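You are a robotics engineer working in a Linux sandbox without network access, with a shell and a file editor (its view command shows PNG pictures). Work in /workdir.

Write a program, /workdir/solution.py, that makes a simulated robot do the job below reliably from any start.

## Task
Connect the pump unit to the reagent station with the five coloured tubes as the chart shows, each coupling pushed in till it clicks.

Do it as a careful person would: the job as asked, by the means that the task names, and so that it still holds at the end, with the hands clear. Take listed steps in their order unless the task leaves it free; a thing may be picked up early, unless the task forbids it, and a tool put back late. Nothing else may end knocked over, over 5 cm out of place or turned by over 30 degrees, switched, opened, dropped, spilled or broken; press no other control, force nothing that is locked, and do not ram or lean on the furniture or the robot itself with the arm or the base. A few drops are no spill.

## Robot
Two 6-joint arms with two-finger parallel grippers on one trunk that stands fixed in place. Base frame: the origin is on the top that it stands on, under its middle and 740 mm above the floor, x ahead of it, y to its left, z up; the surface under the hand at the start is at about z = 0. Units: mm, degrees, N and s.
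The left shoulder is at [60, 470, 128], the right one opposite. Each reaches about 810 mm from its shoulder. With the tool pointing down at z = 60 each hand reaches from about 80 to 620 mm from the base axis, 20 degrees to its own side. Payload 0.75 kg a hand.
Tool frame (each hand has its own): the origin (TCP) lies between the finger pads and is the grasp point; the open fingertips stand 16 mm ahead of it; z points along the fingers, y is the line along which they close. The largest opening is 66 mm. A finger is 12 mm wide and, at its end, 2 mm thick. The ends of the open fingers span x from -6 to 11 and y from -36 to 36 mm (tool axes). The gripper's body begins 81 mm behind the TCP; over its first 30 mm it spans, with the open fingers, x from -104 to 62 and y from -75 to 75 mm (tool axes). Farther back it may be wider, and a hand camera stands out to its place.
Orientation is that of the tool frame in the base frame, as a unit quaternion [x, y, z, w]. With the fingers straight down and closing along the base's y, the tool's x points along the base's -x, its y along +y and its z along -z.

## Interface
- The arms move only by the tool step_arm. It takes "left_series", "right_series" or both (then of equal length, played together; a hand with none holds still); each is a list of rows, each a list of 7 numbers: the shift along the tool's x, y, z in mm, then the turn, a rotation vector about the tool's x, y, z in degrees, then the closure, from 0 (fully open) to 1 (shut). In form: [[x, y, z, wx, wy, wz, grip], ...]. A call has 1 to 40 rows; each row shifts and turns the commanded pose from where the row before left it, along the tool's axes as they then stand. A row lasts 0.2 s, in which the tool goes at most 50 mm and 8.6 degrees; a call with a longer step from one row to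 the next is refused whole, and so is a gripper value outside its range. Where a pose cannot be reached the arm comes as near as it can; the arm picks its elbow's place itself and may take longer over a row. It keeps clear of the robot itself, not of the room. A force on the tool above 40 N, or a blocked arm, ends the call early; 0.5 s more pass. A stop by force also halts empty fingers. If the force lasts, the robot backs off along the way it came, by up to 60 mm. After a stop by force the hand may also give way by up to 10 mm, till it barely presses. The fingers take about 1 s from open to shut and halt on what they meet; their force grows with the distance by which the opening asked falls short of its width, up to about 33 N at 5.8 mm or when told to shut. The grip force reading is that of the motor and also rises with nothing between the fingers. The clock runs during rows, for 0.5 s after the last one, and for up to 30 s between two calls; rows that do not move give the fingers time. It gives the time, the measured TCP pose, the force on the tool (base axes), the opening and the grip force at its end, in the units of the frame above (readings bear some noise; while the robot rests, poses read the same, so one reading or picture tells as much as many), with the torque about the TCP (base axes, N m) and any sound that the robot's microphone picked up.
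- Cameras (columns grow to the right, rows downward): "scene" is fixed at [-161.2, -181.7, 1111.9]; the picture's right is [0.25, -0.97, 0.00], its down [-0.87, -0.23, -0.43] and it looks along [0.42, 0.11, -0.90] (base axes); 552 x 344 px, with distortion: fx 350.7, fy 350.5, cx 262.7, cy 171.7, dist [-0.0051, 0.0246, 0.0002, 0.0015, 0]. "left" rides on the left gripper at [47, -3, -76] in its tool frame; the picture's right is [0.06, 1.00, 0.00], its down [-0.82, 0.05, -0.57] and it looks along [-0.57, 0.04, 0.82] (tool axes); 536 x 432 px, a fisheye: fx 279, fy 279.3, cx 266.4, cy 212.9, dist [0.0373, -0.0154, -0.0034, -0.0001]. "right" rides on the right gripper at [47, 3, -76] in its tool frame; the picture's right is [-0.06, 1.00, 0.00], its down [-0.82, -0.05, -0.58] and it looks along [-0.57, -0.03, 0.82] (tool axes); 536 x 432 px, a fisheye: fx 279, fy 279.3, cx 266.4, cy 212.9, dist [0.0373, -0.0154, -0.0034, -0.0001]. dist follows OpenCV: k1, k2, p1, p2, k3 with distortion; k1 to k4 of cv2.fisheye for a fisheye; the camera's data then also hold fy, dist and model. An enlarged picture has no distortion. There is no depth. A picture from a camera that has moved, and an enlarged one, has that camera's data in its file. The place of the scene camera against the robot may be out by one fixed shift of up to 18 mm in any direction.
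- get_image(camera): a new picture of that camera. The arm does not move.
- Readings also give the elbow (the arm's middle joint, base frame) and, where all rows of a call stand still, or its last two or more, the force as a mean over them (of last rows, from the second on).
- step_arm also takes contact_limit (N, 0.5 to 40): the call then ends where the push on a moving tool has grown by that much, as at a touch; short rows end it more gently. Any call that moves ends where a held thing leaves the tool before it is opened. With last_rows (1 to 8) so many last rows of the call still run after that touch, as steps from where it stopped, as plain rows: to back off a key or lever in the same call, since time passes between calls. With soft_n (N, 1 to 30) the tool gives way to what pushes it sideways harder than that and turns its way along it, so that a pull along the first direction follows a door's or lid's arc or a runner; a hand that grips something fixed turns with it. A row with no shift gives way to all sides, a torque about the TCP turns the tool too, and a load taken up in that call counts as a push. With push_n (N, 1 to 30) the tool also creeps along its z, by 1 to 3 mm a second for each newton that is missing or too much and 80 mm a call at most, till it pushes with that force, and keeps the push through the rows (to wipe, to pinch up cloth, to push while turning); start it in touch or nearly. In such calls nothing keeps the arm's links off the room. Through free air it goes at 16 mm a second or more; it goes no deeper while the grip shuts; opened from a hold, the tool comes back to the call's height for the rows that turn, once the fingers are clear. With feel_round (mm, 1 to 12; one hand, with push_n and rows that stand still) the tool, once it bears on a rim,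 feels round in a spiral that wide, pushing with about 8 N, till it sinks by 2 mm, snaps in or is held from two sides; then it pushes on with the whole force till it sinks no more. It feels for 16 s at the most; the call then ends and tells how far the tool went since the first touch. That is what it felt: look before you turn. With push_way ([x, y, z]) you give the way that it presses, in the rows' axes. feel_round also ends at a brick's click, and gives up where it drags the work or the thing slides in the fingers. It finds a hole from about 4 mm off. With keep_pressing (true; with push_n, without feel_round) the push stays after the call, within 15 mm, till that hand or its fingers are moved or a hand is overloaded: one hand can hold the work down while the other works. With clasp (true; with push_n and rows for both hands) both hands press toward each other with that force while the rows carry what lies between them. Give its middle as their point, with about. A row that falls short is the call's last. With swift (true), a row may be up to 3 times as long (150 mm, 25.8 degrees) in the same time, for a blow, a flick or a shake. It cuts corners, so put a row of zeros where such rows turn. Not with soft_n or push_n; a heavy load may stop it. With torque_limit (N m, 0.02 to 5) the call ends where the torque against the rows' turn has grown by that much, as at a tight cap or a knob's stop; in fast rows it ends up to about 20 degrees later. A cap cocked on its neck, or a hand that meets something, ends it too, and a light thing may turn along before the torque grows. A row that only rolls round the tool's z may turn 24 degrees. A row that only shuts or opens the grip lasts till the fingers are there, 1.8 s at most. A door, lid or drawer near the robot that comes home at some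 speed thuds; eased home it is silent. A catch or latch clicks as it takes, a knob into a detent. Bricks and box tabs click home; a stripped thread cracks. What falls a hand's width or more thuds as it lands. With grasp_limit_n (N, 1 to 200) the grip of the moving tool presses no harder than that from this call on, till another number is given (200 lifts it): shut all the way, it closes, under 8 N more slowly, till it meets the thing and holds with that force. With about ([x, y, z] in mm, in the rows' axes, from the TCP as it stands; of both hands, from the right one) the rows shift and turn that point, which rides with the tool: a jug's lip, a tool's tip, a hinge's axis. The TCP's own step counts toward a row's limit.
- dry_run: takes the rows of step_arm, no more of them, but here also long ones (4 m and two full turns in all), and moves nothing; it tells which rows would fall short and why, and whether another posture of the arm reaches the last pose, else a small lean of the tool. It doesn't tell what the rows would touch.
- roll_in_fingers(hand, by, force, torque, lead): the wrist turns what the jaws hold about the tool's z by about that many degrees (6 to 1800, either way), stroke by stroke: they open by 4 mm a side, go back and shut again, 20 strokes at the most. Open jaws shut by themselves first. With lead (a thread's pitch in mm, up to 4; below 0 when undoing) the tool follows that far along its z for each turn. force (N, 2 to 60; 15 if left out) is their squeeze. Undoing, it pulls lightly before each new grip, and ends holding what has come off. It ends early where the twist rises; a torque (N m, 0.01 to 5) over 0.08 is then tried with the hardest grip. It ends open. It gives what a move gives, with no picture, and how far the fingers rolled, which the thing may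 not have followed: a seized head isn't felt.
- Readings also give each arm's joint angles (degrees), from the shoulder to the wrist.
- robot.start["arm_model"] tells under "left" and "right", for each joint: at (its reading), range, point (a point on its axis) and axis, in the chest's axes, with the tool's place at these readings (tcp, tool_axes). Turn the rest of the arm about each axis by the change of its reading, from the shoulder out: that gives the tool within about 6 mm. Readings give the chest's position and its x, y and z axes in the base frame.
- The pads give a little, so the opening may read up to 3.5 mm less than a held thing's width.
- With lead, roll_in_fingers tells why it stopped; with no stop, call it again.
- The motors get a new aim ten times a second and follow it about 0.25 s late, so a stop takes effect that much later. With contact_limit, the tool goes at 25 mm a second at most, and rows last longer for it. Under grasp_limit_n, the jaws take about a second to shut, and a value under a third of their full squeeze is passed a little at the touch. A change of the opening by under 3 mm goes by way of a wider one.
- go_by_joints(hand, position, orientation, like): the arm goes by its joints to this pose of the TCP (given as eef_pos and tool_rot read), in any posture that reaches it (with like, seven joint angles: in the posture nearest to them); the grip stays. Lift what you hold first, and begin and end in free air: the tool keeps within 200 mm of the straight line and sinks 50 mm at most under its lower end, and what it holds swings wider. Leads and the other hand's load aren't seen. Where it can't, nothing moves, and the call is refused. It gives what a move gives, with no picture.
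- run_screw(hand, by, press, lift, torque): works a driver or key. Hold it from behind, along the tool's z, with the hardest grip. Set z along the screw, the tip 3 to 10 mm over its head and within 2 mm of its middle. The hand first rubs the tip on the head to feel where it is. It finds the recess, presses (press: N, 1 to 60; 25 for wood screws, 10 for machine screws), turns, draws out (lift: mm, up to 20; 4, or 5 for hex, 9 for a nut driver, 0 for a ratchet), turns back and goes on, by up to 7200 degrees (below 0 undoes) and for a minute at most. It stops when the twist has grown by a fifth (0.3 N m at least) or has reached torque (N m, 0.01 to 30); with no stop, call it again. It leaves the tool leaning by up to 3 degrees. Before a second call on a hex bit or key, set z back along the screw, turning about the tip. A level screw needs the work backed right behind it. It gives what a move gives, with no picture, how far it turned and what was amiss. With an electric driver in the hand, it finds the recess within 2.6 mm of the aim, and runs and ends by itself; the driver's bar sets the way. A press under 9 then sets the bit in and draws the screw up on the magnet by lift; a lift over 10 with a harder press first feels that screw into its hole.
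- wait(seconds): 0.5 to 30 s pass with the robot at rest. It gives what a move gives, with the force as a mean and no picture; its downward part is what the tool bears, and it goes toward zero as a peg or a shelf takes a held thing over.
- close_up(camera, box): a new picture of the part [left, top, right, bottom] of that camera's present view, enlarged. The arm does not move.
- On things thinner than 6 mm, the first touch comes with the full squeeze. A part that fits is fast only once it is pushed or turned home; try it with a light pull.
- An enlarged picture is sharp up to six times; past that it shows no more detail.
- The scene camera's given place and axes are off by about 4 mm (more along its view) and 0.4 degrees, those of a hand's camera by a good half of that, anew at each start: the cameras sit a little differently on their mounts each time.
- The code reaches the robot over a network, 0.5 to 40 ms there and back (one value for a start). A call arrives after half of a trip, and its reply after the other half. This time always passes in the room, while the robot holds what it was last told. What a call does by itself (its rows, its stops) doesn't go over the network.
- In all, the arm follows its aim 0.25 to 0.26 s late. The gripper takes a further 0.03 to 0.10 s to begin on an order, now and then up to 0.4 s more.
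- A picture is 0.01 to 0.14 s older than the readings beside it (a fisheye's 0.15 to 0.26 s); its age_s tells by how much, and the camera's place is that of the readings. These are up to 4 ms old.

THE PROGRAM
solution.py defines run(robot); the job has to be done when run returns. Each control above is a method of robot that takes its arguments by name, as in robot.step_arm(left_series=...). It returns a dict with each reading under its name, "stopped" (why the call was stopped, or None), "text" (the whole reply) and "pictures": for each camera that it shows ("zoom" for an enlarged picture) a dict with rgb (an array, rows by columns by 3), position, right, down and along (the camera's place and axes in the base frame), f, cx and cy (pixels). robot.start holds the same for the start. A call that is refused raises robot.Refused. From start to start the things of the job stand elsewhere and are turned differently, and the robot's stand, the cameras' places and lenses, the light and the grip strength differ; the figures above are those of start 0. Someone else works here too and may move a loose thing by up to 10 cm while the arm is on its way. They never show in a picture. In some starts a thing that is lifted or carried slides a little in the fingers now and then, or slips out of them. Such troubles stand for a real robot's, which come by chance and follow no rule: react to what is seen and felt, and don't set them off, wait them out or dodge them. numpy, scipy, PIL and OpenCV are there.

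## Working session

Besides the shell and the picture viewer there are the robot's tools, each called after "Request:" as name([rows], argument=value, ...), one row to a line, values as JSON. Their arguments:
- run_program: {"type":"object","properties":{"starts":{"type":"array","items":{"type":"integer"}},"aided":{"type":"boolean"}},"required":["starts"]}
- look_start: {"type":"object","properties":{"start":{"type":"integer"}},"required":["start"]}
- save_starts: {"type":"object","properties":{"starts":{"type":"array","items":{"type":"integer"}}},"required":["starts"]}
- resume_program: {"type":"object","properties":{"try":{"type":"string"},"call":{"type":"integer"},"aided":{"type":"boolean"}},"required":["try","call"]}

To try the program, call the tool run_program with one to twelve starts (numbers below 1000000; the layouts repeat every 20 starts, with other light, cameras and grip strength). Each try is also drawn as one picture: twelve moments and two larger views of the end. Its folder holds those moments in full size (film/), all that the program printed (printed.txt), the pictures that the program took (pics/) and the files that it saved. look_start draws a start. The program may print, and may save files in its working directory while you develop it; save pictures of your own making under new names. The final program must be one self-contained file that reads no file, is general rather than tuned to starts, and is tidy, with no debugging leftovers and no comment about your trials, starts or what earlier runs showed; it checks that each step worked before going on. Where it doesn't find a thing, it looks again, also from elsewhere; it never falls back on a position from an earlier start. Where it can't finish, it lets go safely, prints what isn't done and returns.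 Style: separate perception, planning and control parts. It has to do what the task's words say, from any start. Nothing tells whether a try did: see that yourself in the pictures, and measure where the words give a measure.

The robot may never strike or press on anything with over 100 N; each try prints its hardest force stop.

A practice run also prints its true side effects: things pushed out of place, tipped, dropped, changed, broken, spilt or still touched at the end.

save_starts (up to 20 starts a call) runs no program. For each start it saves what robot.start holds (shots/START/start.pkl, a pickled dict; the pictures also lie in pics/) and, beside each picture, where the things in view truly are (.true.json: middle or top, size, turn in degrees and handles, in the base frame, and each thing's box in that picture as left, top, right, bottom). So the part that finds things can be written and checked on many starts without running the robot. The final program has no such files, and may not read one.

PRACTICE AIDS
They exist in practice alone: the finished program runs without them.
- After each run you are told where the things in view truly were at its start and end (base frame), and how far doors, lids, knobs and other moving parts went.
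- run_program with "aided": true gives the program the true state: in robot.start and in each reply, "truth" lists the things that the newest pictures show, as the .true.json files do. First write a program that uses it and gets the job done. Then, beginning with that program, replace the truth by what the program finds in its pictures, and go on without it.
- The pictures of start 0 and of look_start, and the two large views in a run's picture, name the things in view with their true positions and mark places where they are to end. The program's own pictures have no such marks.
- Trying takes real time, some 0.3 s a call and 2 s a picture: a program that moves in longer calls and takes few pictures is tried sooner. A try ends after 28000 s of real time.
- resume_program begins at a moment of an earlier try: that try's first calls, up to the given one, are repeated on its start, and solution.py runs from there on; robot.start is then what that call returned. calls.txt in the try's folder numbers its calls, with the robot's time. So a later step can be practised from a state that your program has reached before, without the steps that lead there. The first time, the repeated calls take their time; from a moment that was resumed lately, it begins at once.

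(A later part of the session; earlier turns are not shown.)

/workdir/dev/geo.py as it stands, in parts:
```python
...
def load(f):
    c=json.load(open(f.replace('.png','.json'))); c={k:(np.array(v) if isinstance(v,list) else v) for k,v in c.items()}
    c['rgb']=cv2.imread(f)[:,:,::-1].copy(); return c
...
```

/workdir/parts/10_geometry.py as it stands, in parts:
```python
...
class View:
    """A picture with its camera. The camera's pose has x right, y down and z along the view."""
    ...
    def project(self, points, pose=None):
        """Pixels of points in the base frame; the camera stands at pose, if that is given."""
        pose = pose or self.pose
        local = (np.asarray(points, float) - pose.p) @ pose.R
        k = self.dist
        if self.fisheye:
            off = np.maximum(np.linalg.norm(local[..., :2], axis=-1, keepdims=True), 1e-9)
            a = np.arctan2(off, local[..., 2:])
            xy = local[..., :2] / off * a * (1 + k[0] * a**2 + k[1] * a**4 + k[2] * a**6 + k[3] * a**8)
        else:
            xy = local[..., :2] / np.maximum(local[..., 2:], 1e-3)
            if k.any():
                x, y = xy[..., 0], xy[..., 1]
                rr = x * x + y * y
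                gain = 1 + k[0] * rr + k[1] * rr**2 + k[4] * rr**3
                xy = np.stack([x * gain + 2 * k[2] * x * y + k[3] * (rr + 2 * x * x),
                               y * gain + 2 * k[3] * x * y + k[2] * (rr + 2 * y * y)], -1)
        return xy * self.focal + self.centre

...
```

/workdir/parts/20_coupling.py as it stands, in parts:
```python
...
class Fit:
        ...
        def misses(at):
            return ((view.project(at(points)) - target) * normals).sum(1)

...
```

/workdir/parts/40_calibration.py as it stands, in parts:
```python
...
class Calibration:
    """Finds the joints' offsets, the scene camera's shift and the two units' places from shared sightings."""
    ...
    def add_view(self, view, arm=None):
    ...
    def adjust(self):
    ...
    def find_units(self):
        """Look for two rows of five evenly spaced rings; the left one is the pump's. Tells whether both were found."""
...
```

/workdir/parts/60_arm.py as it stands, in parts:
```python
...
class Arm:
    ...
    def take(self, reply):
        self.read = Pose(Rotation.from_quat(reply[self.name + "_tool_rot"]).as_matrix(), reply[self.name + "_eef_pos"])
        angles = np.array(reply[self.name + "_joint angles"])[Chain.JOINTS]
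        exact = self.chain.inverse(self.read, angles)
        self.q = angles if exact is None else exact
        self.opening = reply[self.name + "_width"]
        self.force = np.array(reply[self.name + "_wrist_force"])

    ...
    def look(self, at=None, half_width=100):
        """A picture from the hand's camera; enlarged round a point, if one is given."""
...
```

```bash
cd /workdir; cat parts/20_coupling.py parts/25_fingers.py parts/30_ports.py
```

```text
# ---------------------------------------------------------------- perception: couplings
# A coupling's frame: origin in the middle of its square body, x toward its nose, z up.

COLOURS = ("green", "yellow", "blue", "black", "red")
BODY_HALF = np.array([14.0, 8.0, 8.0])
NOSE_TIP = 28.0
RELIEF_END = -24.0
TUBE_RADIUS = 2.5


def rounded_box(half, radius):
    ways = np.array([unit(np.array(w, float)) for w in itertools.product(range(3), repeat=3) if any(w)])
    octant = half - radius + radius * ways
    return np.unique(np.vstack([octant * s for s in itertools.product((-1, 1), repeat=3)]).round(2), axis=0)


def lathe(*rings):
    a = np.linspace(0, 2 * np.pi, 20, endpoint=False)
    return np.vstack([np.c_[np.full(len(a), x), r * np.cos(a), r * np.sin(a)] for x, r in rings])


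BODY = rounded_box(BODY_HALF, 2.75)
RELIEF = lathe((-BODY_HALF[0], 4.3), (RELIEF_END, 3.65))
NOSE = lathe((BODY_HALF[0], 3.0), (NOSE_TIP - 0.5, 3.0), (NOSE_TIP + 0.2, 2.3))
STUB = lathe((RELIEF_END, TUBE_RADIUS), (RELIEF_END - 12, TUBE_RADIUS))


class Paint:
    """A picture's colours, freed of the cast of its light."""

    def __init__(self, rgb):
        image = cv2.GaussianBlur(rgb.astype(np.float32), (0, 0), 0.7)
        few = image[::4, ::4].reshape(-1, 3)
        top = few.max(1)
        grey = few[(top > 70) & (top < 250) & (top - few.min(1) < 0.3 * top)]
        if len(grey) < 50:
            grey = np.full((1, 3), 140.0, np.float32)
        cast = np.median(grey / grey.mean(1, keepdims=True), axis=0)
        self.image = image / cast
        self.value = self.image.max(2)
        self.level = float(np.median(grey.mean(1)))
        self.chroma = (self.value - self.image.min(2)) / (self.value + 20)

    def tint(self, colour):
        """About 1 where the picture has the colour and 0 or less elsewhere."""
        r, g, b = np.moveaxis(self.image, 2, 0)
        if colour == "black":
            return np.log(0.85 * self.level / (self.value + 5)) / 0.7 - 3 * np.maximum(self.chroma - 0.2, 0)
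        lead, full = {"red": (r - np.maximum(1.25 * g, b), 0.5), "green": (g - np.maximum(r, b), 0.3),
                      "blue": (b - np.maximum(r, g), 0.4), "yellow": (np.minimum(r, 2 * g - 0.8 * r) - b, 0.5)}[colour]
        return np.clip(lead / (self.value + 20) / full, 0, 1.2)


def hull_of(view, points):
    return cv2.convexHull(view.project(points).astype(np.float32))


def within(hull, pixels, margin=0.0):
    """Which pixels lie in a convex outline that has been widened by the margin."""
    a = hull.reshape(-1, 2)
    edge = np.roll(a, -1, 0) - a
    normal = np.c_[edge[:, 1], -edge[:, 0]] / np.maximum(np.linalg.norm(edge, axis=1, keepdims=True), 1e-9)
    return (pixels @ normal.T - (a * normal).sum(1)).max(1) < margin


def outline(view, pose, part, step):
    """Evenly spaced points of a convex part's outline (in its own frame) and their outward normals in the picture."""
    pixels = view.project(pose(part))
    ring = cv2.convexHull(pixels.astype(np.float32), returnPoints=False).ravel()
    ring = np.r_[ring, ring[0]]
    edges = np.diff(pixels[ring], axis=0)
    lengths = np.maximum(np.linalg.norm(edges, axis=1), 1e-9)
    run = np.r_[0, np.cumsum(lengths)]
    at = np.arange(step / 2, run[-1], step)
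    k = np.minimum(np.searchsorted(run, at) - 1, len(edges) - 1)
    share = ((at - run[k]) / lengths[k])[:, None]
    points = part[ring[k]] * (1 - share) + part[ring[k + 1]] * share
    return points, np.c_[edges[k, 1], -edges[k, 0]] / lengths[k, None]


def find_edges(field, pixels, normals, reach):
    """Where the field falls most steeply along each normal: the offset, and the height of that fall."""
    step = max(0.5, reach / 30)
    s = np.arange(-reach - 4 * step, reach + 4.5 * step, step)
    profile = sample(field, pixels[:, None] + s[None, :, None] * normals[:, None])
    fall = profile[:, :-6] + profile[:, 1:-5] - profile[:, 5:-1] - profile[:, 6:]
    s = s[3:-3]
    k = np.argmax((fall * np.exp(-0.5 * (s / reach) ** 2))[:, 1:-1], axis=1) + 1
    rows = np.arange(len(k))
    before, peak, after = fall[rows, k - 1], fall[rows, k], fall[rows, k + 1]
    fine = np.clip(0.5 * (before - after) / np.minimum(before - 2 * peak + after, -1e-6), -1, 1)
    return s[k] + fine * step, peak / 2


class Fit:
    """A fitted pose, the share of each part's outline that lies on an edge, and how many points that is."""

    def __init__(self, pose, support=(0.0,), count=(0,)):
        self.pose, self.support, self.count = pose, support, count


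def fit_outline(view, parts_at, start, spread, reaches, prior=None):
    """Pull a model's outline onto the picture's edges.

    parts_at(pose) lists (field, points, normals) for each part; the field falls outward across its outline.
    spread tells how far the pose may lie from the prior (mm and degrees, in its own axes)."""
    fit, prior = Fit(start), prior or start
    stiff = 1 / np.asarray(spread, float) ** 2
    for reach in reaches:
        pose = fit.pose
        parts = parts_at(pose)
        if sum(len(points) for _, points, _ in parts) < 12:
            return Fit(pose, [0.0] * len(parts), [0] * len(parts))
        scale = view.scale_at(pose.p)
        found = [find_edges(field, view.project(pose(points)), normals, max(reach * scale, 2.0))
                 for field, points, normals in parts if len(points)]
        offset, height = (np.concatenate(column) for column in zip(*found))
        points, normals = (np.vstack([part[k] for part in parts]) for k in (1, 2))
        target = view.project(pose(points)) + offset[:, None] * normals
        clear = height > 0.15
        noise = max(0.12 * reach * scale, 0.7)

        def misses(at):
            return ((view.project(at(points)) - target) * normals).sum(1)

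        for _ in range(4):
            miss = misses(pose)
            slopes = np.column_stack([(misses(pose.nudged(d)) - miss) / 0.05 for d in 0.05 * np.eye(6)])
            weight = clear / (noise**2 + miss**2)
            pose = pose.nudged(np.linalg.solve(slopes.T @ (slopes * weight[:, None]) + np.diag(stiff),
                                               stiff * pose.step_to(prior) - slopes.T @ (weight * miss)))
        good = np.split(clear & (np.abs(misses(pose)) < max(0.4 * scale, 1.2)),
                        np.cumsum([len(part[1]) for part in parts])[:-1])
        fit = Fit(pose, [g.sum() / max(len(g), 1) for g in good], [int(g.sum()) for g in good])
    return fit


def uncovered(pixels, covers, margin):
    free = np.ones(len(pixels), bool)
    for hull in covers:
        free &= ~within(hull, pixels, margin)
    return free


def coupling_outlines(view, pose, hidden):
    """Outline points and normals of a coupling's body, strain relief and nose.

    What the hidden outlines or the picture's border cover is left out, unless hidden is None."""
    scale = view.scale_at(pose.p)
    body, relief, nose, stub = (hull_of(view, pose(part)) for part in (BODY, RELIEF, NOSE, STUB))
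    from_ahead = pose.inv()(view.pose.p)[0] > BODY_HALF[0]
    found = []
    for part, covers in ((BODY, [relief, stub] + [nose] * int(from_ahead)), (RELIEF, [body, stub]), (NOSE, [body])):
        points, normals = outline(view, pose, part, max(0.7 * scale, 1.0))
        pixels = view.project(pose(points))
        free = uncovered(pixels, covers, 0.5 * scale)
        if hidden is not None:
            free &= uncovered(pixels, hidden, scale) & view.shows(pixels, 3)
        found.append((points[free], normals[free]))
    return tuple(zip(*found))


def coupling_parts(view, paint, colour, hidden):
    tint = paint.tint(colour)
    fields = (tint, tint, 3 * np.log(paint.image.min(2) + 20))
    return lambda pose: list(zip(fields, *coupling_outlines(view, pose, hidden)))


def likeness(scale, parts):
    """How much each part's field falls from well inside its outline to well outside it, on the whole."""
    score = 0.0
    for (field, pixels, normals), gap, share in zip(parts, (2.5, 1.8, 1.6), (1.0, 0.4, 0.5)):
        if len(pixels):
            inner, outer = (sample(field, pixels + side * gap * scale * normals) for side in (-1, 1))
            score += share * np.clip(inner - outer, -0.5, 0.8).mean()
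    return score


def coupling_score(view, fit):
    """The share of a whole coupling's outline that the fit has found in the picture."""
    whole = [len(part) for part in coupling_outlines(view, fit.pose, None)[0]]
    return float(np.average(np.minimum(np.array(fit.count) / np.maximum(whole, 1), 1), weights=(0.6, 0.2, 0.2)))


def find_couplings(view, paint, colour, hidden=(), allowed=None, spread=(20, 20, 0.5, 1, 1, 30)):
    """All couplings of a colour that lie on the table, as fits, the best first."""
    depth = cv2.distanceTransform((paint.tint(colour) > 0.5).astype(np.uint8), cv2.DIST_L2, 5)
    peaks = np.argwhere((depth > 1.5) & (depth >= cv2.dilate(depth, np.ones((7, 7), np.uint8))))[:, ::-1]
    if not len(peaks):
        return []
    places = view.at_height(peaks, BODY_HALF[2])
    radii = depth[peaks[:, 1], peaks[:, 0]] * np.linalg.norm(places - view.pose.p, axis=1) / view.focal[0]
    keep = (radii > 4.5) & (radii < 16) & uncovered(peaks, hidden, 0)
    if allowed is not None:
        keep &= allowed(places)
    parts_at = coupling_parts(view, paint, colour, hidden)
    tried, fits = [], []
    for place in places[keep][np.argsort(-radii[keep])]:
        if any(np.linalg.norm(place - other) < 7 for other in tried):
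            continue
        tried.append(place)
        guesses = []
        for heading in range(0, 360, 20):
            pose = level(*place, heading)
            parts = [(field, view.project(pose(points)), normals) for field, points, normals in parts_at(pose)]
            guesses.append((likeness(view.scale_at(place), parts), heading))
        for score, heading in sorted(guesses, reverse=True)[:3]:
            if score > 0.3:
                fit = fit_outline(view, parts_at, level(*place, heading), spread, (6, 4, 3, 2, 1.2, 0.8))
                fit.score = coupling_score(view, fit)
                if fit.score > 0.6:
                    fits.append(fit)
    distinct = []
    for fit in sorted(fits, key=lambda f: -f.score):
        if all(np.linalg.norm(fit.pose.p - other.pose.p) > 14 for other in distinct):
            distinct.append(fit)
    return distinct
# ---------------------------------------------------------------- perception: the hand's own fingers

FINGER = np.array([[8.7, 0.1, 15.3], [8.7, 2.1, 15.3], [-1, 0.1, 14.7], [-1, 2.1, 14.7],
                   [20, 29, -43], [20, 6, -43], [-26.5, 7.1, -57], [-26.5, 25, -57]])
FINGERTIP = np.array([3.85, 0.0, 15.0])


def fingers(opening):
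    """The corners of both fingers in the tool's frame."""
    one = FINGER + [0, max(opening, 0) / 2, 0]
    return [one, one * [1, -1, 1]]


def finger_hulls(view):
    return [hull_of(view, view.tool(finger)) for finger in fingers(view.opening)]


def fingertip_shift(view):
    """How far the fingers stand from where the camera's data put them (tool axes), or None if they do not show."""
    dark = -np.log(Paint(view.rgb).value + 5)

    def parts_at(pose):
        parts = []
        for finger in fingers(view.opening):
            points, normals = outline(view, pose, finger, 0.6 * view.scale_at(pose.p))
            near_tip = (points[:, 2] > -12) & view.shows(view.project(pose(points)), 5)
            parts.append((dark, points[near_tip], normals[near_tip]))
        return parts

    fit = fit_outline(view, parts_at, view.tool, (3, 3, 3, 0.01, 0.01, 0.01), (5, 4, 2.5, 1.5, 0.8, 0.8))
    return view.tool.step_to(fit.pose)[:3] if min(fit.support) > 0.7 else None
# ---------------------------------------------------------------- perception: ports
# A unit's frame: origin in its middle port, x into the face, y to the robot's left, z up.

PORT_PITCH = 54.0
PORT_HEIGHT = 55.0
RING_RADIUS = 11.0


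def port_place(index):
    """The place of a port in its unit's frame, counted from the left."""
    return np.array([0.0, (2 - index) * PORT_PITCH, 0.0])


def ring_centres(view):
    """Pixels of the middles of all dark grey rings round a darker hole."""
    paint = Paint(view.rgb)
    grey = paint.image.mean(2)
    found = []
    for level in np.geomspace(50, 170, 10):
        contours, _ = cv2.findContours((grey < level).astype(np.uint8), cv2.RETR_LIST, cv2.CHAIN_APPROX_NONE)
        for contour in contours:
            if not 20 < len(contour) < 500:
                continue
            centre, (short, long), angle = cv2.fitEllipse(contour)
            if not 4 < short < 200 or long > 3.6 * short or any(np.hypot(*(f - centre)) < long / 2 for f in found):
                continue
            axes = turn("z", angle)[:2, :2] * [short / 2, long / 2]
            radii = np.linalg.norm((contour[:, 0] - centre) @ np.linalg.inv(axes).T, axis=1)
            if np.abs(radii - 1).mean() * short / 2 > 0.3 + 0.008 * short:
                continue
            a = np.linspace(0, 2 * np.pi, 16, endpoint=False)
            circles = centre + np.array([0.12, 0.7, 1.35])[:, None, None] * (np.c_[np.cos(a), np.sin(a)] @ axes.T)
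            hole, ring, face = np.median(sample(grey, circles), axis=1)
            if hole < 0.88 * ring and ring < 0.85 * face and np.median(sample(paint.chroma, circles)[1]) < 0.3:
                found.append(np.array(centre))
    return np.array(found).reshape(-1, 2)


def port_rows(points):
    """The poses of units whose five ports are all among the points, the best supported first."""
    ports = np.array([port_place(k) for k in range(5)])
    guesses = []
        span = a - b
        if abs(np.linalg.norm(span) - 4 * PORT_PITCH) < 14 and abs(span[0]) < 0.6 * span[1]:
            pose = level(*(a + b) / 2, np.degrees(np.arctan2(-span[0], span[1])))
            hits = np.linalg.norm((pose.inv()(points)[:, None] - ports) / [12, 7, 7], axis=2) < 1
            if hits.any(0).all():
                guesses.append((hits.sum(), pose))
    rows = []
    for _, pose in sorted(guesses, key=lambda guess: -guess[0]):
        if all(np.linalg.norm(pose.p - other.p) > 5 * PORT_PITCH for other in rows):
            rows.append(pose)
    return rows
```

```bash
cd /workdir; cat parts/40_calibration.py parts/60_arm.py; cat dev/build.sh dev/P.py dev/mont.py; cat solution.py
```

```text
# ---------------------------------------------------------------- perception: one frame for all cameras

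WORK_AREA = np.array([[-60.0, -530.0], [540.0, 530.0]])
ARM_FEET = np.array([[60.0, 470.0], [60.0, -470.0]])
FOOT_RADIUS = 100.0
POLE_RADIUS = 48.0


def on_open_table(points):
    xy = points[..., :2]
    inside = np.all((xy > WORK_AREA[0]) & (xy < WORK_AREA[1]), axis=-1) & (np.linalg.norm(xy, axis=-1) > POLE_RADIUS)
    return inside & (np.linalg.norm(xy[..., None, :] - ARM_FEET, axis=-1).min(-1) > FOOT_RADIUS - 20)


class Sighting:
    """A thing seen by a camera: its place in that camera's axes, and how sure its distance is."""

    def __init__(self, arm, view, thing, local, distance_known):
        self.arm, self.view, self.thing = arm, view, thing
        self.way, self.distance = unit(local), np.linalg.norm(local)
        self.distance_weight = 1 / (1 + 0.02 * self.distance) if distance_known else 0.0


class Calibration:
    """Finds the joints' offsets, the scene camera's shift and the two units' places from shared sightings."""

    def __init__(self, arms):
        self.arms = arms
        self.scene_shift = np.zeros(6)
        self.couplings = {}
        self.units = {}
        self.sightings = []
        self.ring_views = []

    def add_view(self, view, arm=None):
        paint = Paint(view.rgb)
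        hidden = finger_hulls(view) if arm else ()
        spread = (20, 20, 15, 4, 4, 30) if arm else (20, 20, 0.5, 1, 1, 30)
        for colour in COLOURS:
            for fit in find_couplings(view, paint, colour, hidden, on_open_table, spread)[:2]:
                if fit.score > 0.85:
                    key = (colour, fit.pose.p[1] > 0)
                    self.couplings.setdefault(key, fit.pose.p[:2])
                    self.sightings.append(Sighting(arm, view, key, view.pose.inv()(fit.pose.p), arm is not None))
        if arm:
            self.ring_views.append((arm, view, view.rays(ring_centres(view))))

    def camera(self, arm, view):
        if arm is None:
            return view.given.nudged(self.scene_shift)
        return arm.chain.forward(view.q + arm.offsets) @ arm.camera_in_tool() @ view.in_lens

    def place_of(self, thing):
        if thing in self.couplings:
            return np.r_[self.couplings[thing], BODY_HALF[2]]
        return self.units[thing[0]](port_place(thing[1]))

    def pack(self):
        units = [[*pose.p[:2], pose.heading] for pose in self.units.values()]
        return np.concatenate([self.scene_shift, *(arm.offsets for arm in self.arms), *self.couplings.values(), *units])

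    def unpack(self, x):
        values = iter(x)

        def take(count):
            return np.fromiter(values, float, count)

        self.scene_shift = take(6)
        for arm in self.arms:
            arm.offsets = take(6)
        self.couplings = {key: take(2) for key in self.couplings}
        for name in self.units:
            x, y, heading = take(3)
            self.units[name] = level(x, y, PORT_HEIGHT, heading)

    def misses(self):
        cameras, misses = {}, []
        for s in self.sightings:
            if id(s.view) not in cameras:
                cameras[id(s.view)] = self.camera(s.arm, s.view).inv()
            local = cameras[id(s.view)](self.place_of(s.thing))
            along = local @ s.way
            across = (local - along * s.way) / (0.6 + 0.003 * s.distance if s.arm else 0.6)
            misses.append(across + s.way * (along - s.distance) * s.distance_weight)
        return np.reshape(misses, (-1, 3))

    def adjust(self):
        spread = np.r_[10, 10, 10, 0.4, 0.4, 0.4, np.tile([1.5, 1.0, 1.2, 3.5, 2.0, 2.5], len(self.arms))]
        start = self.pack()

        def residuals(x):
            self.unpack(x)
            misses = self.misses()
            damped = misses / (1 + (misses**2).sum(1, keepdims=True) / tolerance**2) ** 0.35
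            return np.r_[damped.ravel(), x[:len(spread)] / spread, (x - start)[len(spread):] / 100]

        x = start
        for tolerance in (20.0, 2.5):
            x = least_squares(residuals, x, max_nfev=12, diff_step=None, xtol=1e-4).x
        self.unpack(x)

    def find_units(self):
        """Look for two rows of five evenly spaced rings; the left one is the pump's. Tells whether both were found."""
        seen = []
        for arm, view, rays in self.ring_views:
            camera = self.camera(arm, view)
            for ray in rays:
                way = camera.R @ ray
                if way[2] < -0.1:
                    distance = (PORT_HEIGHT - camera.p[2]) / way[2]
                    seen.append((arm, view, ray * distance, camera.p + way * distance))
        rows = port_rows(np.array([s[3] for s in seen]).reshape(-1, 3))
        if len(rows) < 2:
            return False
        self.units = dict(zip(("pump", "station"), sorted(rows[:2], key=lambda row: -row.p[1])))
        self.sightings = [s for s in self.sightings if s.thing in self.couplings]
        for arm, view, local, place in seen:
            for thing in itertools.product(self.units, range(5)):
                miss = place - self.place_of(thing)
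                if abs(miss[1]) < 12 and abs(miss[0]) < 25:
                    self.sightings.append(Sighting(arm, view, thing, local, False))
        return True
# ---------------------------------------------------------------- control

FULL_OPENING = 66.0
DEAD_BAND = np.array([0.3, 0.6, 0.55, 0.2, 0.2, 0.45])


class Blocked(Exception):
    """A move could not be made, or was stopped on its way."""


class Arm:
    """One arm. Poses are true ones: the joints' offsets, once known, are taken out of readings and commands."""

    def __init__(self, robot, name):
        self.robot, self.name = robot, name
        self.side = 1 if name == "left" else -1
        self.chain = Chain(robot.start["arm_model"][name], np.array(robot.start["chest position"]))
        self.offsets = np.zeros(6)
        self.mount = np.zeros(6)
        self.closure = 0.0
        self.take(robot.start)
        self.command = self.read
        picture = View(robot.start["pictures"][name])
        self.lens = picture
        self.nominal_camera = self.read.inv() @ picture.pose

    def take(self, reply):
        self.read = Pose(Rotation.from_quat(reply[self.name + "_tool_rot"]).as_matrix(), reply[self.name + "_eef_pos"])
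        angles = np.array(reply[self.name + "_joint angles"])[Chain.JOINTS]
        exact = self.chain.inverse(self.read, angles)
        self.q = angles if exact is None else exact
        self.opening = reply[self.name + "_width"]
        self.force = np.array(reply[self.name + "_wrist_force"])

    @property
    def pose(self):
        return self.chain.forward(self.q + self.offsets)

    def joints_for(self, pose, near=None):
        """The joint readings at which the tool truly has the pose, or None."""
        q = self.chain.inverse(pose, (self.q if near is None else near) + self.offsets)
        return None if q is None else q - self.offsets

    def send(self, rows, **options):
        reply = self.robot.step_arm(**{self.name + "_series": [[*map(float, row), self.closure] for row in rows]}, **options)
        self.take(reply)
        for row in rows:
            self.command = self.command.nudged(row)
        if reply["stopped"] or "push_n" in options:
            self.command = self.read
        return reply

    def rows_through(self, commands, speed):
        rows, last = [], self.command
        for command in commands:
            step = last.step_to(command)
            count = int(max(1, np.ceil(np.linalg.norm(step[:3]) / (0.2 * speed)), np.ceil(np.linalg.norm(step[3:]) / 8)))
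            stops = [between(last, command, k / count) for k in range(count + 1)]
            rows += [a.step_to(b) for a, b in zip(stops, stops[1:])]
            last = command
        return rows

    def eased(self, q, before, command):
        """The joint command that brings each joint from before to q in spite of its friction."""
        change = q - before
        resting = q + np.clip(command - before, -0.7 * DEAD_BAND, 0.7 * DEAD_BAND)
        return np.where(np.abs(change) > 0.08, q + np.sign(change) * DEAD_BAND, resting)

    def move(self, *poses, speed=200.0, opening=None, **options):
        """Take the tool through the poses along straight lines."""
        if opening is not None:
            self.closure = 1 - opening / FULL_OPENING
        last, q, commands = self.pose, self.q, []
        command = self.chain.inverse(self.command, q)
        command = q if command is None else command
        for pose in poses:
            step = last.step_to(pose)
            count = int(max(1, np.ceil(np.linalg.norm(step[:3]) / (0.18 * speed)), np.ceil(np.linalg.norm(step[3:]) / 7)))
            for k in range(1, count + 1):
                before, q = q, self.joints_for(between(last, pose, k / count), q)
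                if q is None:
                    raise Blocked(f"the {self.name} arm does not reach {pose.p.round()}")
                command = self.eased(q, before, command)
                commands.append(self.chain.forward(command))
            last = pose
        rows = self.rows_through(commands, 245.0) + [np.zeros(6)]
        for k in range(0, len(rows), 40):
            reply = self.send(rows[k:k + 40], **options)
            if reply["stopped"]:
                raise Blocked(reply["stopped"])
        return reply

    def settle(self, pose, within=0.8, tries=3):
        """Work the tool closer to the pose than one move gets it."""
        for _ in range(tries):
            if np.linalg.norm(self.pose.p - pose.p) < within:
                break
            self.move(pose, speed=50.0)

    def grip(self, opening):
        self.closure = 1 - opening / FULL_OPENING
        return self.send([np.zeros(6)] * 3)

    def camera_in_tool(self):
        return self.nominal_camera.nudged(self.mount)

    def look(self, at=None, half_width=100):
        """A picture from the hand's camera; enlarged round a point, if one is given."""
        if at is None:
            view = View(self.robot.get_image(camera=self.name)["pictures"][self.name])
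        else:
            middle = self.lens.project(at, self.pose @ self.camera_in_tool())
            middle = np.clip(middle, half_width, self.lens.size - 1 - half_width).round()
            box = [int(v) for v in np.r_[middle - half_width, middle + half_width]]
            view = View(self.robot.close_up(camera=self.name, box=box)["pictures"]["zoom"])
        view.q, view.tool, view.opening = self.q, self.pose, self.opening
        view.in_lens = (self.read @ self.nominal_camera).inv() @ view.pose
        view.pose = self.pose @ self.camera_in_tool() @ view.in_lens
        return view
#!/bin/bash
# usage: build.sh [extra files]  -> solution.py
cd /workdir
python3 - "$@" <<'PY'
import glob,sys
fs=sorted(glob.glob('parts/*.py'))+sys.argv[1:]
open('solution.py','w').write('\n\n\n'.join(open(f).read().strip('\n') for f in fs)+'\n')
PY
python3 -m py_compile solution.py
import glob,pickle,sys,json,time
for _f in sorted(glob.glob('/workdir/parts/*.py')): exec(compile(open(_f).read(),_f,'exec'))
np.set_printoptions(precision=2,suppress=True,linewidth=200)
sys.path.insert(0,'/workdir/dev')
from mont import mont
def loadview(f):
    c=json.load(open(f.replace('.png','.json'))); c['rgb']=cv2.imread(f)[:,:,::-1].copy(); return View(c)
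def bgr(v): return v.rgb[:,:,::-1].copy()
def draw(im,v,pose,col=(0,255,255),k=1):
    for part in (BODY,RELIEF,NOSE):
        cv2.polylines(im,[(((hull_of(v,pose(part))+.5)*k-.5)*16).astype(np.int32)],True,col,1,cv2.LINE_AA,4)
def rpy(p): return Rotation.from_matrix(p.R).as_euler('ZYX',degrees=True)
import sys,cv2,numpy as np,os
def mont(files,out,cols=3,w=None):
    ims=[cv2.imread(f) if isinstance(f,str) else f for f in files]
    if w: ims=[cv2.resize(i,(w,int(i.shape[0]*w/i.shape[1])),interpolation=cv2.INTER_AREA if i.shape[1]>w else cv2.INTER_CUBIC) for i in ims]
    H=max(i.shape[0] for i in ims);W=max(i.shape[1] for i in ims)
    R=(len(ims)+cols-1)//cols
    M=np.zeros((R*H,cols*W,3),np.uint8)
    for k,i in enumerate(ims):
        i=i.copy()
        if isinstance(files[k],str): cv2.putText(i,os.path.basename(files[k])[:-4],(4,14),0,0.5,(255,0,255),1)
        M[k//cols*H:k//cols*H+i.shape[0],k%cols*W:k%cols*W+i.shape[1]]=i
    cv2.imwrite(out,M)
if __name__=='__main__':
    mont(sys.argv[4:],sys.argv[1],int(sys.argv[2]),int(sys.argv[3]) or None)
import numpy as np, pickle, time
from scipy.spatial.transform import Rotation as Rot
np.set_printoptions(precision=1,suppress=True,linewidth=200)
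def pose(r,h): return np.array(r[h+'_eef_pos']), Rot.from_quat(r[h+'_tool_rot']).as_matrix()
def toolR(yaw,pitch):
    R0=np.diag([-1.,1,-1])
    return Rot.from_euler('z',yaw,degrees=True).as_matrix()@Rot.from_euler('y',-pitch,degrees=True).as_matrix()@R0
def rows(p0,R0,p1,R1,g,sp=40,sa=8):
    rv=Rot.from_matrix(R0.T@R1).as_rotvec()
    n=int(max(1,np.ceil(np.linalg.norm(p1-p0)/sp),np.ceil(np.degrees(np.linalg.norm(rv))/sa)))
    out=[];R=R0
    for i in range(n):
        out.append(list(R.T@(p1-p0)/n)+list(np.degrees(rv)/n)+[g])
        R=R@Rot.from_rotvec(rv/n).as_matrix()
    return out
class X:
    def __init__(s,robot):
        s.robot=robot; s.r=robot.start; s.log=[]
        s.cmd={h:pose(s.r,h) for h in ('left','right')}; s.g={'left':0,'right':0}
    def go(s,h,p,R=None,g=None,sp=40,hold=0,quiet=False,**kw):
        p=np.array(p,float)
        if R is None: R=s.cmd[h][1]
        if g is not None: s.g[h]=g
        t=time.time()
        r=s.robot.step_arm(**{h+'_series':rows(*s.cmd[h],p,R,s.g[h],sp)+[[0]*6+[s.g[h]]]*hold},**kw)
        s.cmd[h]=(p,R); s.r=r
        q,Q=pose(r,h)
        s.log.append(('go',h,p,R,r))
        if not quiet: print('go',h,p,'->',q,np.degrees(Rot.from_matrix(Q@R.T).as_rotvec()),'w',r[h+'_width'],'F',r[h+'_wrist_force'],'J',r[h+'_joint angles'],r['stopped'],r['t'],'%.1f'%(time.time()-t))
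        return r
    def cu(s,c,b):
        r=s.robot.close_up(camera=c,box=b); s.log.append(('pic',c,r)); return r
    def im(s,c):
        r=s.robot.get_image(camera=c); s.log.append(('pic',c,r)); return r
    def save(s): pickle.dump(s.log,open('log.pkl','wb'))
import numpy as np
from scipy.spatial.transform import Rotation as Rot
class Kin:
    def __init__(s,m,chest=np.array([0,0,128.])):
        s.idx=[0,1,3,4,5,6]
        s.at=np.array(m['at'])[s.idx]; s.pt=np.array(m['point'])[s.idx]+chest; s.ax=np.array(m['axis'])[s.idx]; s.ax/=np.linalg.norm(s.ax,axis=1)[:,None]
        s.p=np.array(m['tcp'])+chest; s.R=Rot.from_matrix(np.array(m['tool_axes']).T).as_matrix()
    def fk(s,q):
        R=np.eye(3);t=np.zeros(3);A=[];P=[]
        for i in range(6):
            A.append(R@s.ax[i]);P.append(R@s.pt[i]+t)
            Q=Rot.from_rotvec(s.ax[i]*np.radians(q[i]-s.at[i])).as_matrix()
            t=t+R@(s.pt[i]-Q@s.pt[i]);R=R@Q
        p=R@s.p+t
        J=np.array([np.r_[np.cross(a,p-o),a] for a,o in zip(A,P)]).T
        return p,R@s.R,J
    def ik(s,p,R,q):
        q=np.array(q,float)
        for i in range(30):
            a,B,J=s.fk(q); e=np.r_[p-a,Rot.from_matrix(R@B.T).as_rotvec()]
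            q+=np.degrees(np.linalg.solve(J,e))
            if abs(e).max()<1e-6:break
        return q
def run(robot):
    x=X(robot)
    x.go('left',[230,500,300],toolR(0,0)); x.go('right',[230,-500,300],toolR(0,0),hold=1)
    r=x.im('scene'); c=r['pictures']['scene']; T=r['truth']
    T=T['things'] if isinstance(T,dict) else T
    def proj(P):
        d=np.array(P)-c['position']; z=d@c['along']; return np.array([c['cx']+c['f']*(d@c['right'])/z,c['cy']+c['f']*(d@c['down'])/z])
    for X0,X1 in ((0,260),(240,500)):
      for Y0,Y1 in ((-480,-140),(-170,170),(140,480)):
        uv=np.array([proj([a,b,0]) for a in (X0,X1) for b in (Y0,Y1)])
        lo=np.clip(uv.min(0),0,[551,343]);hi=np.clip(uv.max(0),0,[551,343])
        x.cu('scene',[int(lo[0]),int(lo[1]),int(hi[0]),int(hi[1])])
    C=[t for t in T if 'coupling' in t['name']]
    fx=max(t['centre'][0] for t in C)+15
    for h,s in (('left',1),('right',-1)):
        x.go(h,[230,s*300,250],toolR(0,20))
        for p,yaw,pitch in [([fx-170,s*180,170],0,30),([fx-130,s*20,120],s*20,30),([fx-120,s*130,80],0,30),([fx-120,s*300,110],-s*30,30),([fx-150,s*200,220],-s*15,10),([fx-100,s*60,80],0,30)]:
            x.go(h,p,toolR(yaw,pitch),hold=2,quiet=True); x.im(h)
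        x.go(h,[fx-170,s*200,150],toolR(s*90,30),g=0.5,quiet=True)
        for t in C:
            p=np.array(t['centre'])
            if p[1]*s>0 and 130<p[0]<fx-80:
                x.go(h,[p[0],p[1]-s*40,70],toolR(s*85,30),hold=2); x.im(h); x.cu(h,[150,20,390,260])
        x.go(h,[230,s*300,250],toolR(0,20),quiet=True)
        x.go(h,[230,s*500,300],toolR(0,0),quiet=True)
    x.save()
```

```bash
cd /workdir; ls runs/006_start8 runs/006_start8/pics | head -80; ls shots/0 shots/0/pics; python3 -c "
import json
t=json.load(open([f for f in __import__('glob').glob('shots/8/pics/*scene.true.json')][0]))
print(json.dumps(t)[:2500])"
```

```text
runs/006_start8:
calls.txt
film
film.png
log.pkl
pics
printed.txt
solution.py

runs/006_start8/pics:
000_left.json
000_left.png
000_right.json
000_right.png
000_scene.json
000_scene.png
004_scene.json
004_scene.png
005_zoom.json
005_zoom.png
006_zoom.json
006_zoom.png
007_zoom.json
007_zoom.png
008_zoom.json
008_zoom.png
009_zoom.json
009_zoom.png
010_zoom.json
010_zoom.png
013_left.json
013_left.png
015_left.json
015_left.png
018_left.json
018_left.png
020_left.json
020_left.png
022_left.json
022_left.png
025_left.json
025_left.png
028_left.json
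028_left.png
029_zoom.json
029_zoom.png
032_left.json
032_left.png
033_zoom.json
033_zoom.png
035_left.json
035_left.png
036_zoom.json
036_zoom.png
038_left.json
038_left.png
039_zoom.json
039_zoom.png
045_right.json
045_right.png
048_right.json
048_right.png
050_right.json
050_right.png
052_right.json
052_right.png
055_right.json
055_right.png
057_right.json
057_right.png
061_right.json
061_right.png
062_zoom.json
062_zoom.png
064_right.json
064_right.png
065_zoom.json
065_zoom.png
067_right.json
067_right.png
shots/0:
pics
start.pkl

shots/0/pics:
000_left.json
000_left.png
000_left.true.json
000_right.json
000_right.png
000_right.true.json
000_scene.json
000_scene.png
000_scene.true.json
{"time_s": 0.0, "things": [{"name": "blue tube", "centre": [254.0, -49.0, 3.0], "corners": [[250.0, 215.0, 8.0], [250.0, 215.0, 8.0], [259.0, -313.0, 8.0], [259.0, -313.0, 8.0]], "top_z": 8.0, "box": [173, 182, 383, 192]}, {"name": "blue coupling", "centre": [249.0, 239.0, 8.0], "size": [16.0, 16.0, 52.0], "yaw": -89.0, "tilt": 90, "foot_top_z": [0.0, 16.0], "box": [152, 187, 173, 195]}, {"name": "blue coupling", "centre": [259.0, -337.0, 8.0], "size": [16.0, 16.0, 52.0], "yaw": -97.0, "tilt": 90, "foot_top_z": [0.0, 16.0], "box": [382, 178, 403, 187]}, {"name": "green tube", "centre": [179.0, -62.0, 3.0], "corners": [[182.0, 202.0, 8.0], [182.0, 202.0, 8.0], [176.0, -326.0, 8.0], [176.0, -326.0, 8.0]], "top_z": 8.0, "box": [174, 211, 397, 219]}, {"name": "green coupling", "centre": [182.0, 226.0, 8.0], "size": [16.0, 16.0, 52.0], "yaw": -62.0, "tilt": 90, "foot_top_z": [0.0, 16.0], "box": [153, 211, 175, 220]}, {"name": "green coupling", "centre": [175.0, -350.0, 8.0], "size": [16.0, 16.0, 52.0], "yaw": -70.0, "tilt": 90, "foot_top_z": [0.0, 16.0], "box": [396, 209, 419, 217]}, {"name":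 "red tube", "centre": [325.0, -97.0, 3.0], "corners": [[336.0, 166.0, 8.0], [314.0, -361.0, 8.0], [314.0, -361.0, 8.0], [336.0, 166.0, 8.0]], "top_z": 8.0, "box": [197, 160, 395, 168]}, {"name": "red coupling", "centre": [337.0, 190.0, 8.0], "size": [16.0, 16.0, 52.0], "yaw": -48.0, "tilt": 90, "foot_top_z": [0.0, 16.0], "box": [177, 157, 197, 165]}, {"name": "red coupling", "centre": [313.0, -385.0, 8.0], "size": [16.0, 16.0, 52.0], "yaw": -49.0, "tilt": 90, "foot_top_z": [0.0, 16.0], "box": [395, 160, 415, 168]}, {"name": "yellow tube", "centre": [106.0, 78.0, 3.0], "corners": [[153.0, 338.0, 8.0], [59.0, -181.0, 8.0], [59.0, -181.0, 8.0], [153.0, 338.0, 8.0]], "top_z": 8.0, "box": [113, 227, 344, 266]}, {"name": "yellow coupling", "centre": [158.0, 362.0, 8.0], "size": [16.0, 16.0, 52.0], "yaw": -74.0, "tilt": 90, "foot_top_z": [0.0, 16.0], "box": [91, 221, 115, 231]}, {"name": "yellow coupling", "centre": [55.0, -205.0, 8.0], "size": [16.0, 16.0, 52.0], "yaw": -117.0, "tilt": 90, "foot_top_z": [0.0, 16.0], "box": [344, 261, 369, 272]}, {"name": "black tube", "centre": [215.0, -50.0, 3.0], "corners": [[215.0, 214.0, 8.0], [215.0, 214.0, 8.0], [215.0, -314.0, 8.0], [215.0, -314.0, 8.0]], "top_z": 8.0, "box": [172, 197, 387, 205]}, {"name": "black coupling", "centre": [215.0, 238.0, 8.0], "size": [16.0, 16.0, 52.0], "yaw": -66.0, "tilt": 90, "foot_top_z": [0.0, 16.0], "bo
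```

View /workdir/runs/006_start8/film.png

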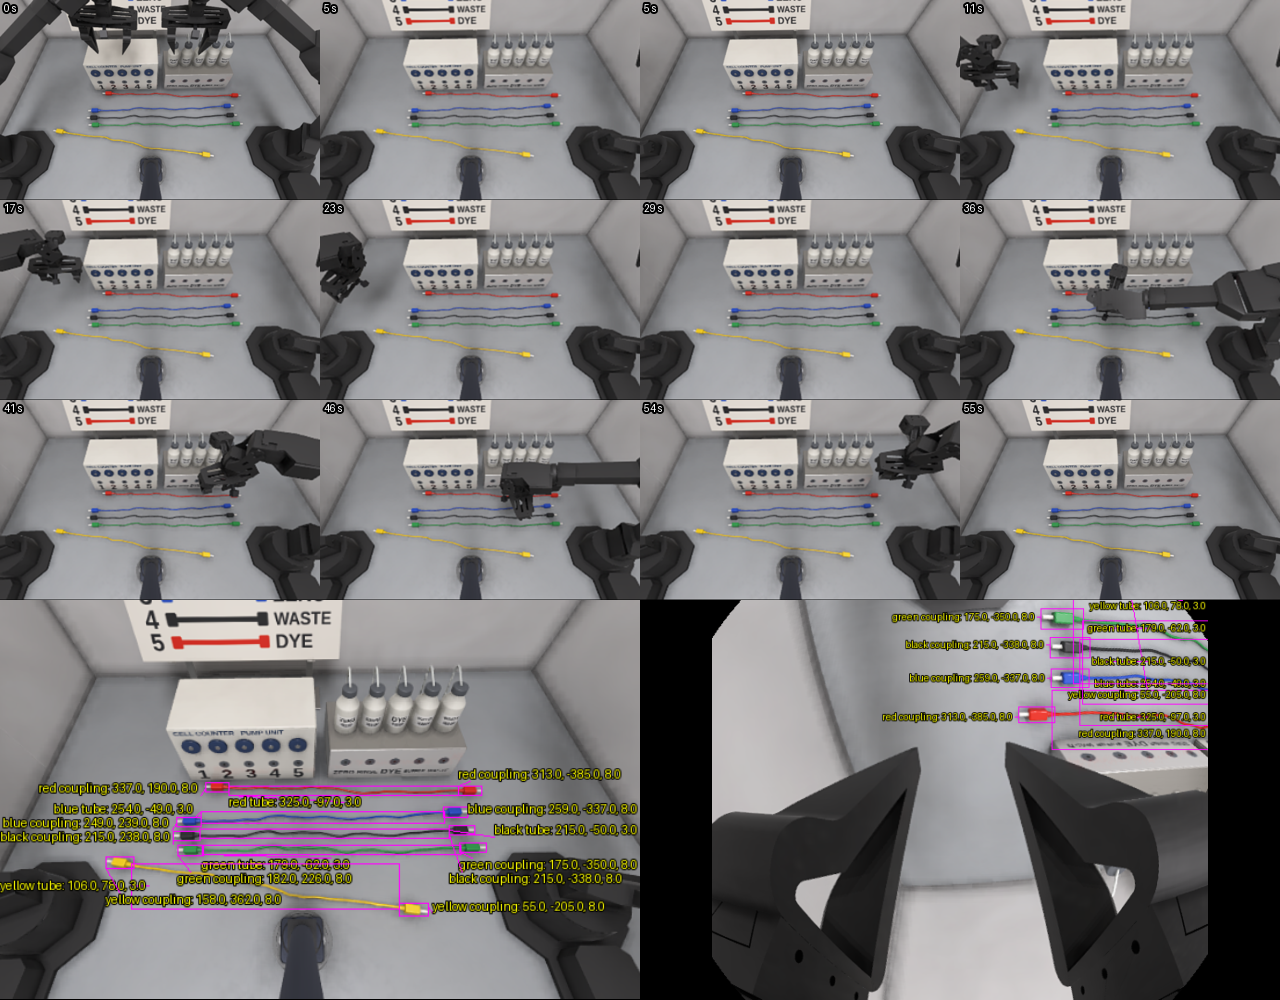

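```bash
cd /workdir; cat > dev/t_cal.py <<'EOF'
exec(open('/workdir/dev/P.py').read())
class Fake:
    def __init__(s,start): s.start=start
def load(n):
    start=pickle.load(open(f'shots/{n}/start.pkl','rb'))
    log=pickle.load(open(f'runs/006_start{n}/log.pkl','rb'))
    return start,log
for n in map(int,sys.argv[1:]):
    start,log=load(n)
    rb=Fake(start); arms={h:Arm(rb,h) for h in ('left','right')}
    cal=Calibration(list(arms.values()))
    t=time.time(); truth={}
    given=View(start['pictures']['scene']).pose
    for e in log:
        if e[0]=='go':
            arms[e[1]].take(e[4]); continue
        r=e[2]
        T=r.get('truth',[]); T=T['things'] if isinstance(T,dict) else T
        for th in T:
            if 'coupling' in th['name']: truth[(th['name'].split()[0],th['centre'][1]>0)]=np.array(th['centre'])
        if e[1]=='scene':
            if 'zoom' in r['pictures']:
                v=View(r['pictures']['zoom']); v.given=v.pose; cal.add_view(v)
        elif 'zoom' not in r['pictures']:
            a=arms[e[1]]
            rb.get_image=lambda camera:r
            v=a.look(); cal.add_view(v,a)
    print(n,'views',time.time()-t,len(cal.sightings),len(cal.couplings)); t=time.time()
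    cal.adjust(); print('adjust',time.time()-t, 'units',cal.find_units()); t=time.time()
    cal.adjust(); cal.find_units(); cal.adjust(); print('adjust',time.time()-t)
    m=np.linalg.norm(cal.misses(),axis=1); print('miss pct',np.percentile(m,[25,50,75,90,100]),len(m))
    print(cal.scene_shift,[a.offsets for a in arms.values()])
    for k,p in cal.couplings.items():
        print(k,p,p-truth[k][:2]+[0,2 if k[1] else -2],sum(s.thing==k for s in cal.sightings))
    for k,u in cal.units.items(): print(k,u.p,u.heading,sum(s.thing[0]==k for s in cal.sightings))
EOF
python3 dev/t_cal.py 10 13 8
```

```text
Traceback (most recent call last):
  File "/workdir/dev/t_cal.py", line 27, in <module>
    v=a.look(); cal.add_view(v,a)
                ~~~~~~~~~~~~^^^^^
  File "/workdir/parts/40_calibration.py", line 46, in add_view
    self.ring_views.append((arm, view, view.rays(ring_centres(view))))
                                       ~~~~~~~~~^^^^^^^^^^^^^^^^^^^^
  File "/workdir/parts/10_geometry.py", line 95, in rays
    rays = np.c_[xy.reshape(-1, 2), np.ones(len(xy))]
                 ^^^^^^^^^^
AttributeError: 'NoneType' object has no attribute 'reshape'
```

```bash
cd /workdir; python3 - <<'EOF'
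s=open('parts/10_geometry.py').read()
s=s.replace("""        if self.fisheye:
            xy = cv2.fisheye.undistortPoints(xy, np.eye(3), self.dist[:4])
        elif self.dist.any():
            xy = cv2.undistortPoints(xy, np.eye(3), self.dist)
""","""        if len(xy) and self.dist.any():
            undistort = cv2.fisheye.undistortPoints if self.fisheye else cv2.undistortPoints
            xy = undistort(xy, np.eye(3), self.dist)
""")
open('parts/10_geometry.py','w').write(s)
EOF
python3 dev/t_cal.py 10 13 8
```

```text
10 views 18.675321102142334 63 10
adjust 0.7999076843261719 units True
adjust 1.8089408874511719
miss pct [0.34 0.71 1.63 2.5  4.24] 114
[ 3.68  2.97 18.71 -0.02 -0.27 -0.31] [array([ 0.98,  1.06, -0.56, -3.41,  0.78,  0.53]), array([-0.35,  0.27,  0.04,  2.74, -0.58,  1.65])]
('green', np.False_) [ 231.51 -194.02] [0.51 2.98] 9
('yellow', np.False_) [ 284.22 -362.62] [0.22 4.38] 6
('blue', np.False_) [ 312.08 -175.57] [0.08 3.43] 9
('black', np.False_) [ 359.7  -237.13] [-0.3   3.87] 6
('red', np.False_) [ 338.43 -318.88] [0.43 4.12] 6
('yellow', np.True_) [176.33 196.72] [-0.67  1.72] 3
('green', np.True_) [292.39 373.02] [-1.61  2.02] 6
('black', np.True_) [357.09 332.16] [-1.91  2.16] 7
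('red', np.True_) [371.57 248.66] [-1.43  2.66] 8
('blue', np.True_) [217.12 387.1 ] [0.12 3.1 ] 3
pump [411.68 162.67  55.  ] -0.32762088593398764 22
station [ 412.35 -156.58   55.  ] 0.64236958308199 29
13 views 16.193906784057617 64 10
adjust 0.7547411918640137 units True
adjust 1.9931693077087402
miss pct [0.41 0.96 1.65 2.39 3.71] 107
[ 2.66  7.31 -5.48 -0.   -0.06  0.23] [array([ 0.65,  1.26, -1.06, -1.86,  1.07,  0.35]), array([ 1.04,  0.85, -0.19, -2.59,  0.12, -1.21])]
('green', np.False_) [ 334.92 -377.28] [-3.08 -1.28] 5
('yellow', np.False_) [ 190.8  -188.54] [-3.2   0.46] 4
('black', np.False_) [ 306.85 -248.33] [-3.15 -1.33] 7
('red', np.False_) [ 383.45 -257.67] [-2.55 -0.67] 7
('green', np.True_) [327.39 194.98] [-0.61 -0.02] 10
('yellow', np.True_) [218.   384.09] [0.   1.09] 3
('blue', np.True_) [398.83 201.3 ] [-1.17 -0.7 ] 9
('black', np.True_) [287.59 324.35] [-0.41  0.35] 4
('red', np.True_) [359.48 314.37] [ 0.48 -0.63] 9
('blue', np.False_) [ 442.26 -369.16] [-3.74 -1.16] 6
pump [460.67 159.09  55.  ] -0.8665494129718235 22
station [ 459.76 -162.39   55.  ] 0.29360843753019045 21
8 views 18.15701150894165 39 10
adjust 0.5974826812744141 units False
adjust 0.9951951503753662
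miss pct [0.38 0.83 1.38 2.1  8.19] 39
[ 2.14  3.78 -2.23  0.22 -0.13 -0.7 ] [array([-0.51,  0.45,  0.05, -3.63,  1.75,  0.68]), array([ 0.43,  0.16,  0.05, -0.79, -1.92,  2.34])]
('green', np.False_) [ 182.25 -351.11] [ 7.25 -3.11] 4
('yellow', np.False_) [  59.45 -206.52] [ 4.45 -3.52] 1
('black', np.False_) [ 222.13 -338.02] [ 7.13 -2.02] 4
('green', np.True_) [181.2  223.98] [-0.8  -0.02] 2
('yellow', np.True_) [153.76 359.93] [-4.24 -0.07] 3
('black', np.True_) [213.54 236.52] [-1.46  0.52] 3
('blue', np.False_) [ 266.46 -336.24] [ 7.46 -1.24] 6
('red', np.False_) [ 321.68 -384.2 ] [ 8.68 -1.2 ] 4
('blue', np.True_) [247.58 237.8 ] [-1.42  0.8 ] 6
('red', np.True_) [336.02 190.39] [-0.98  2.39] 6
```

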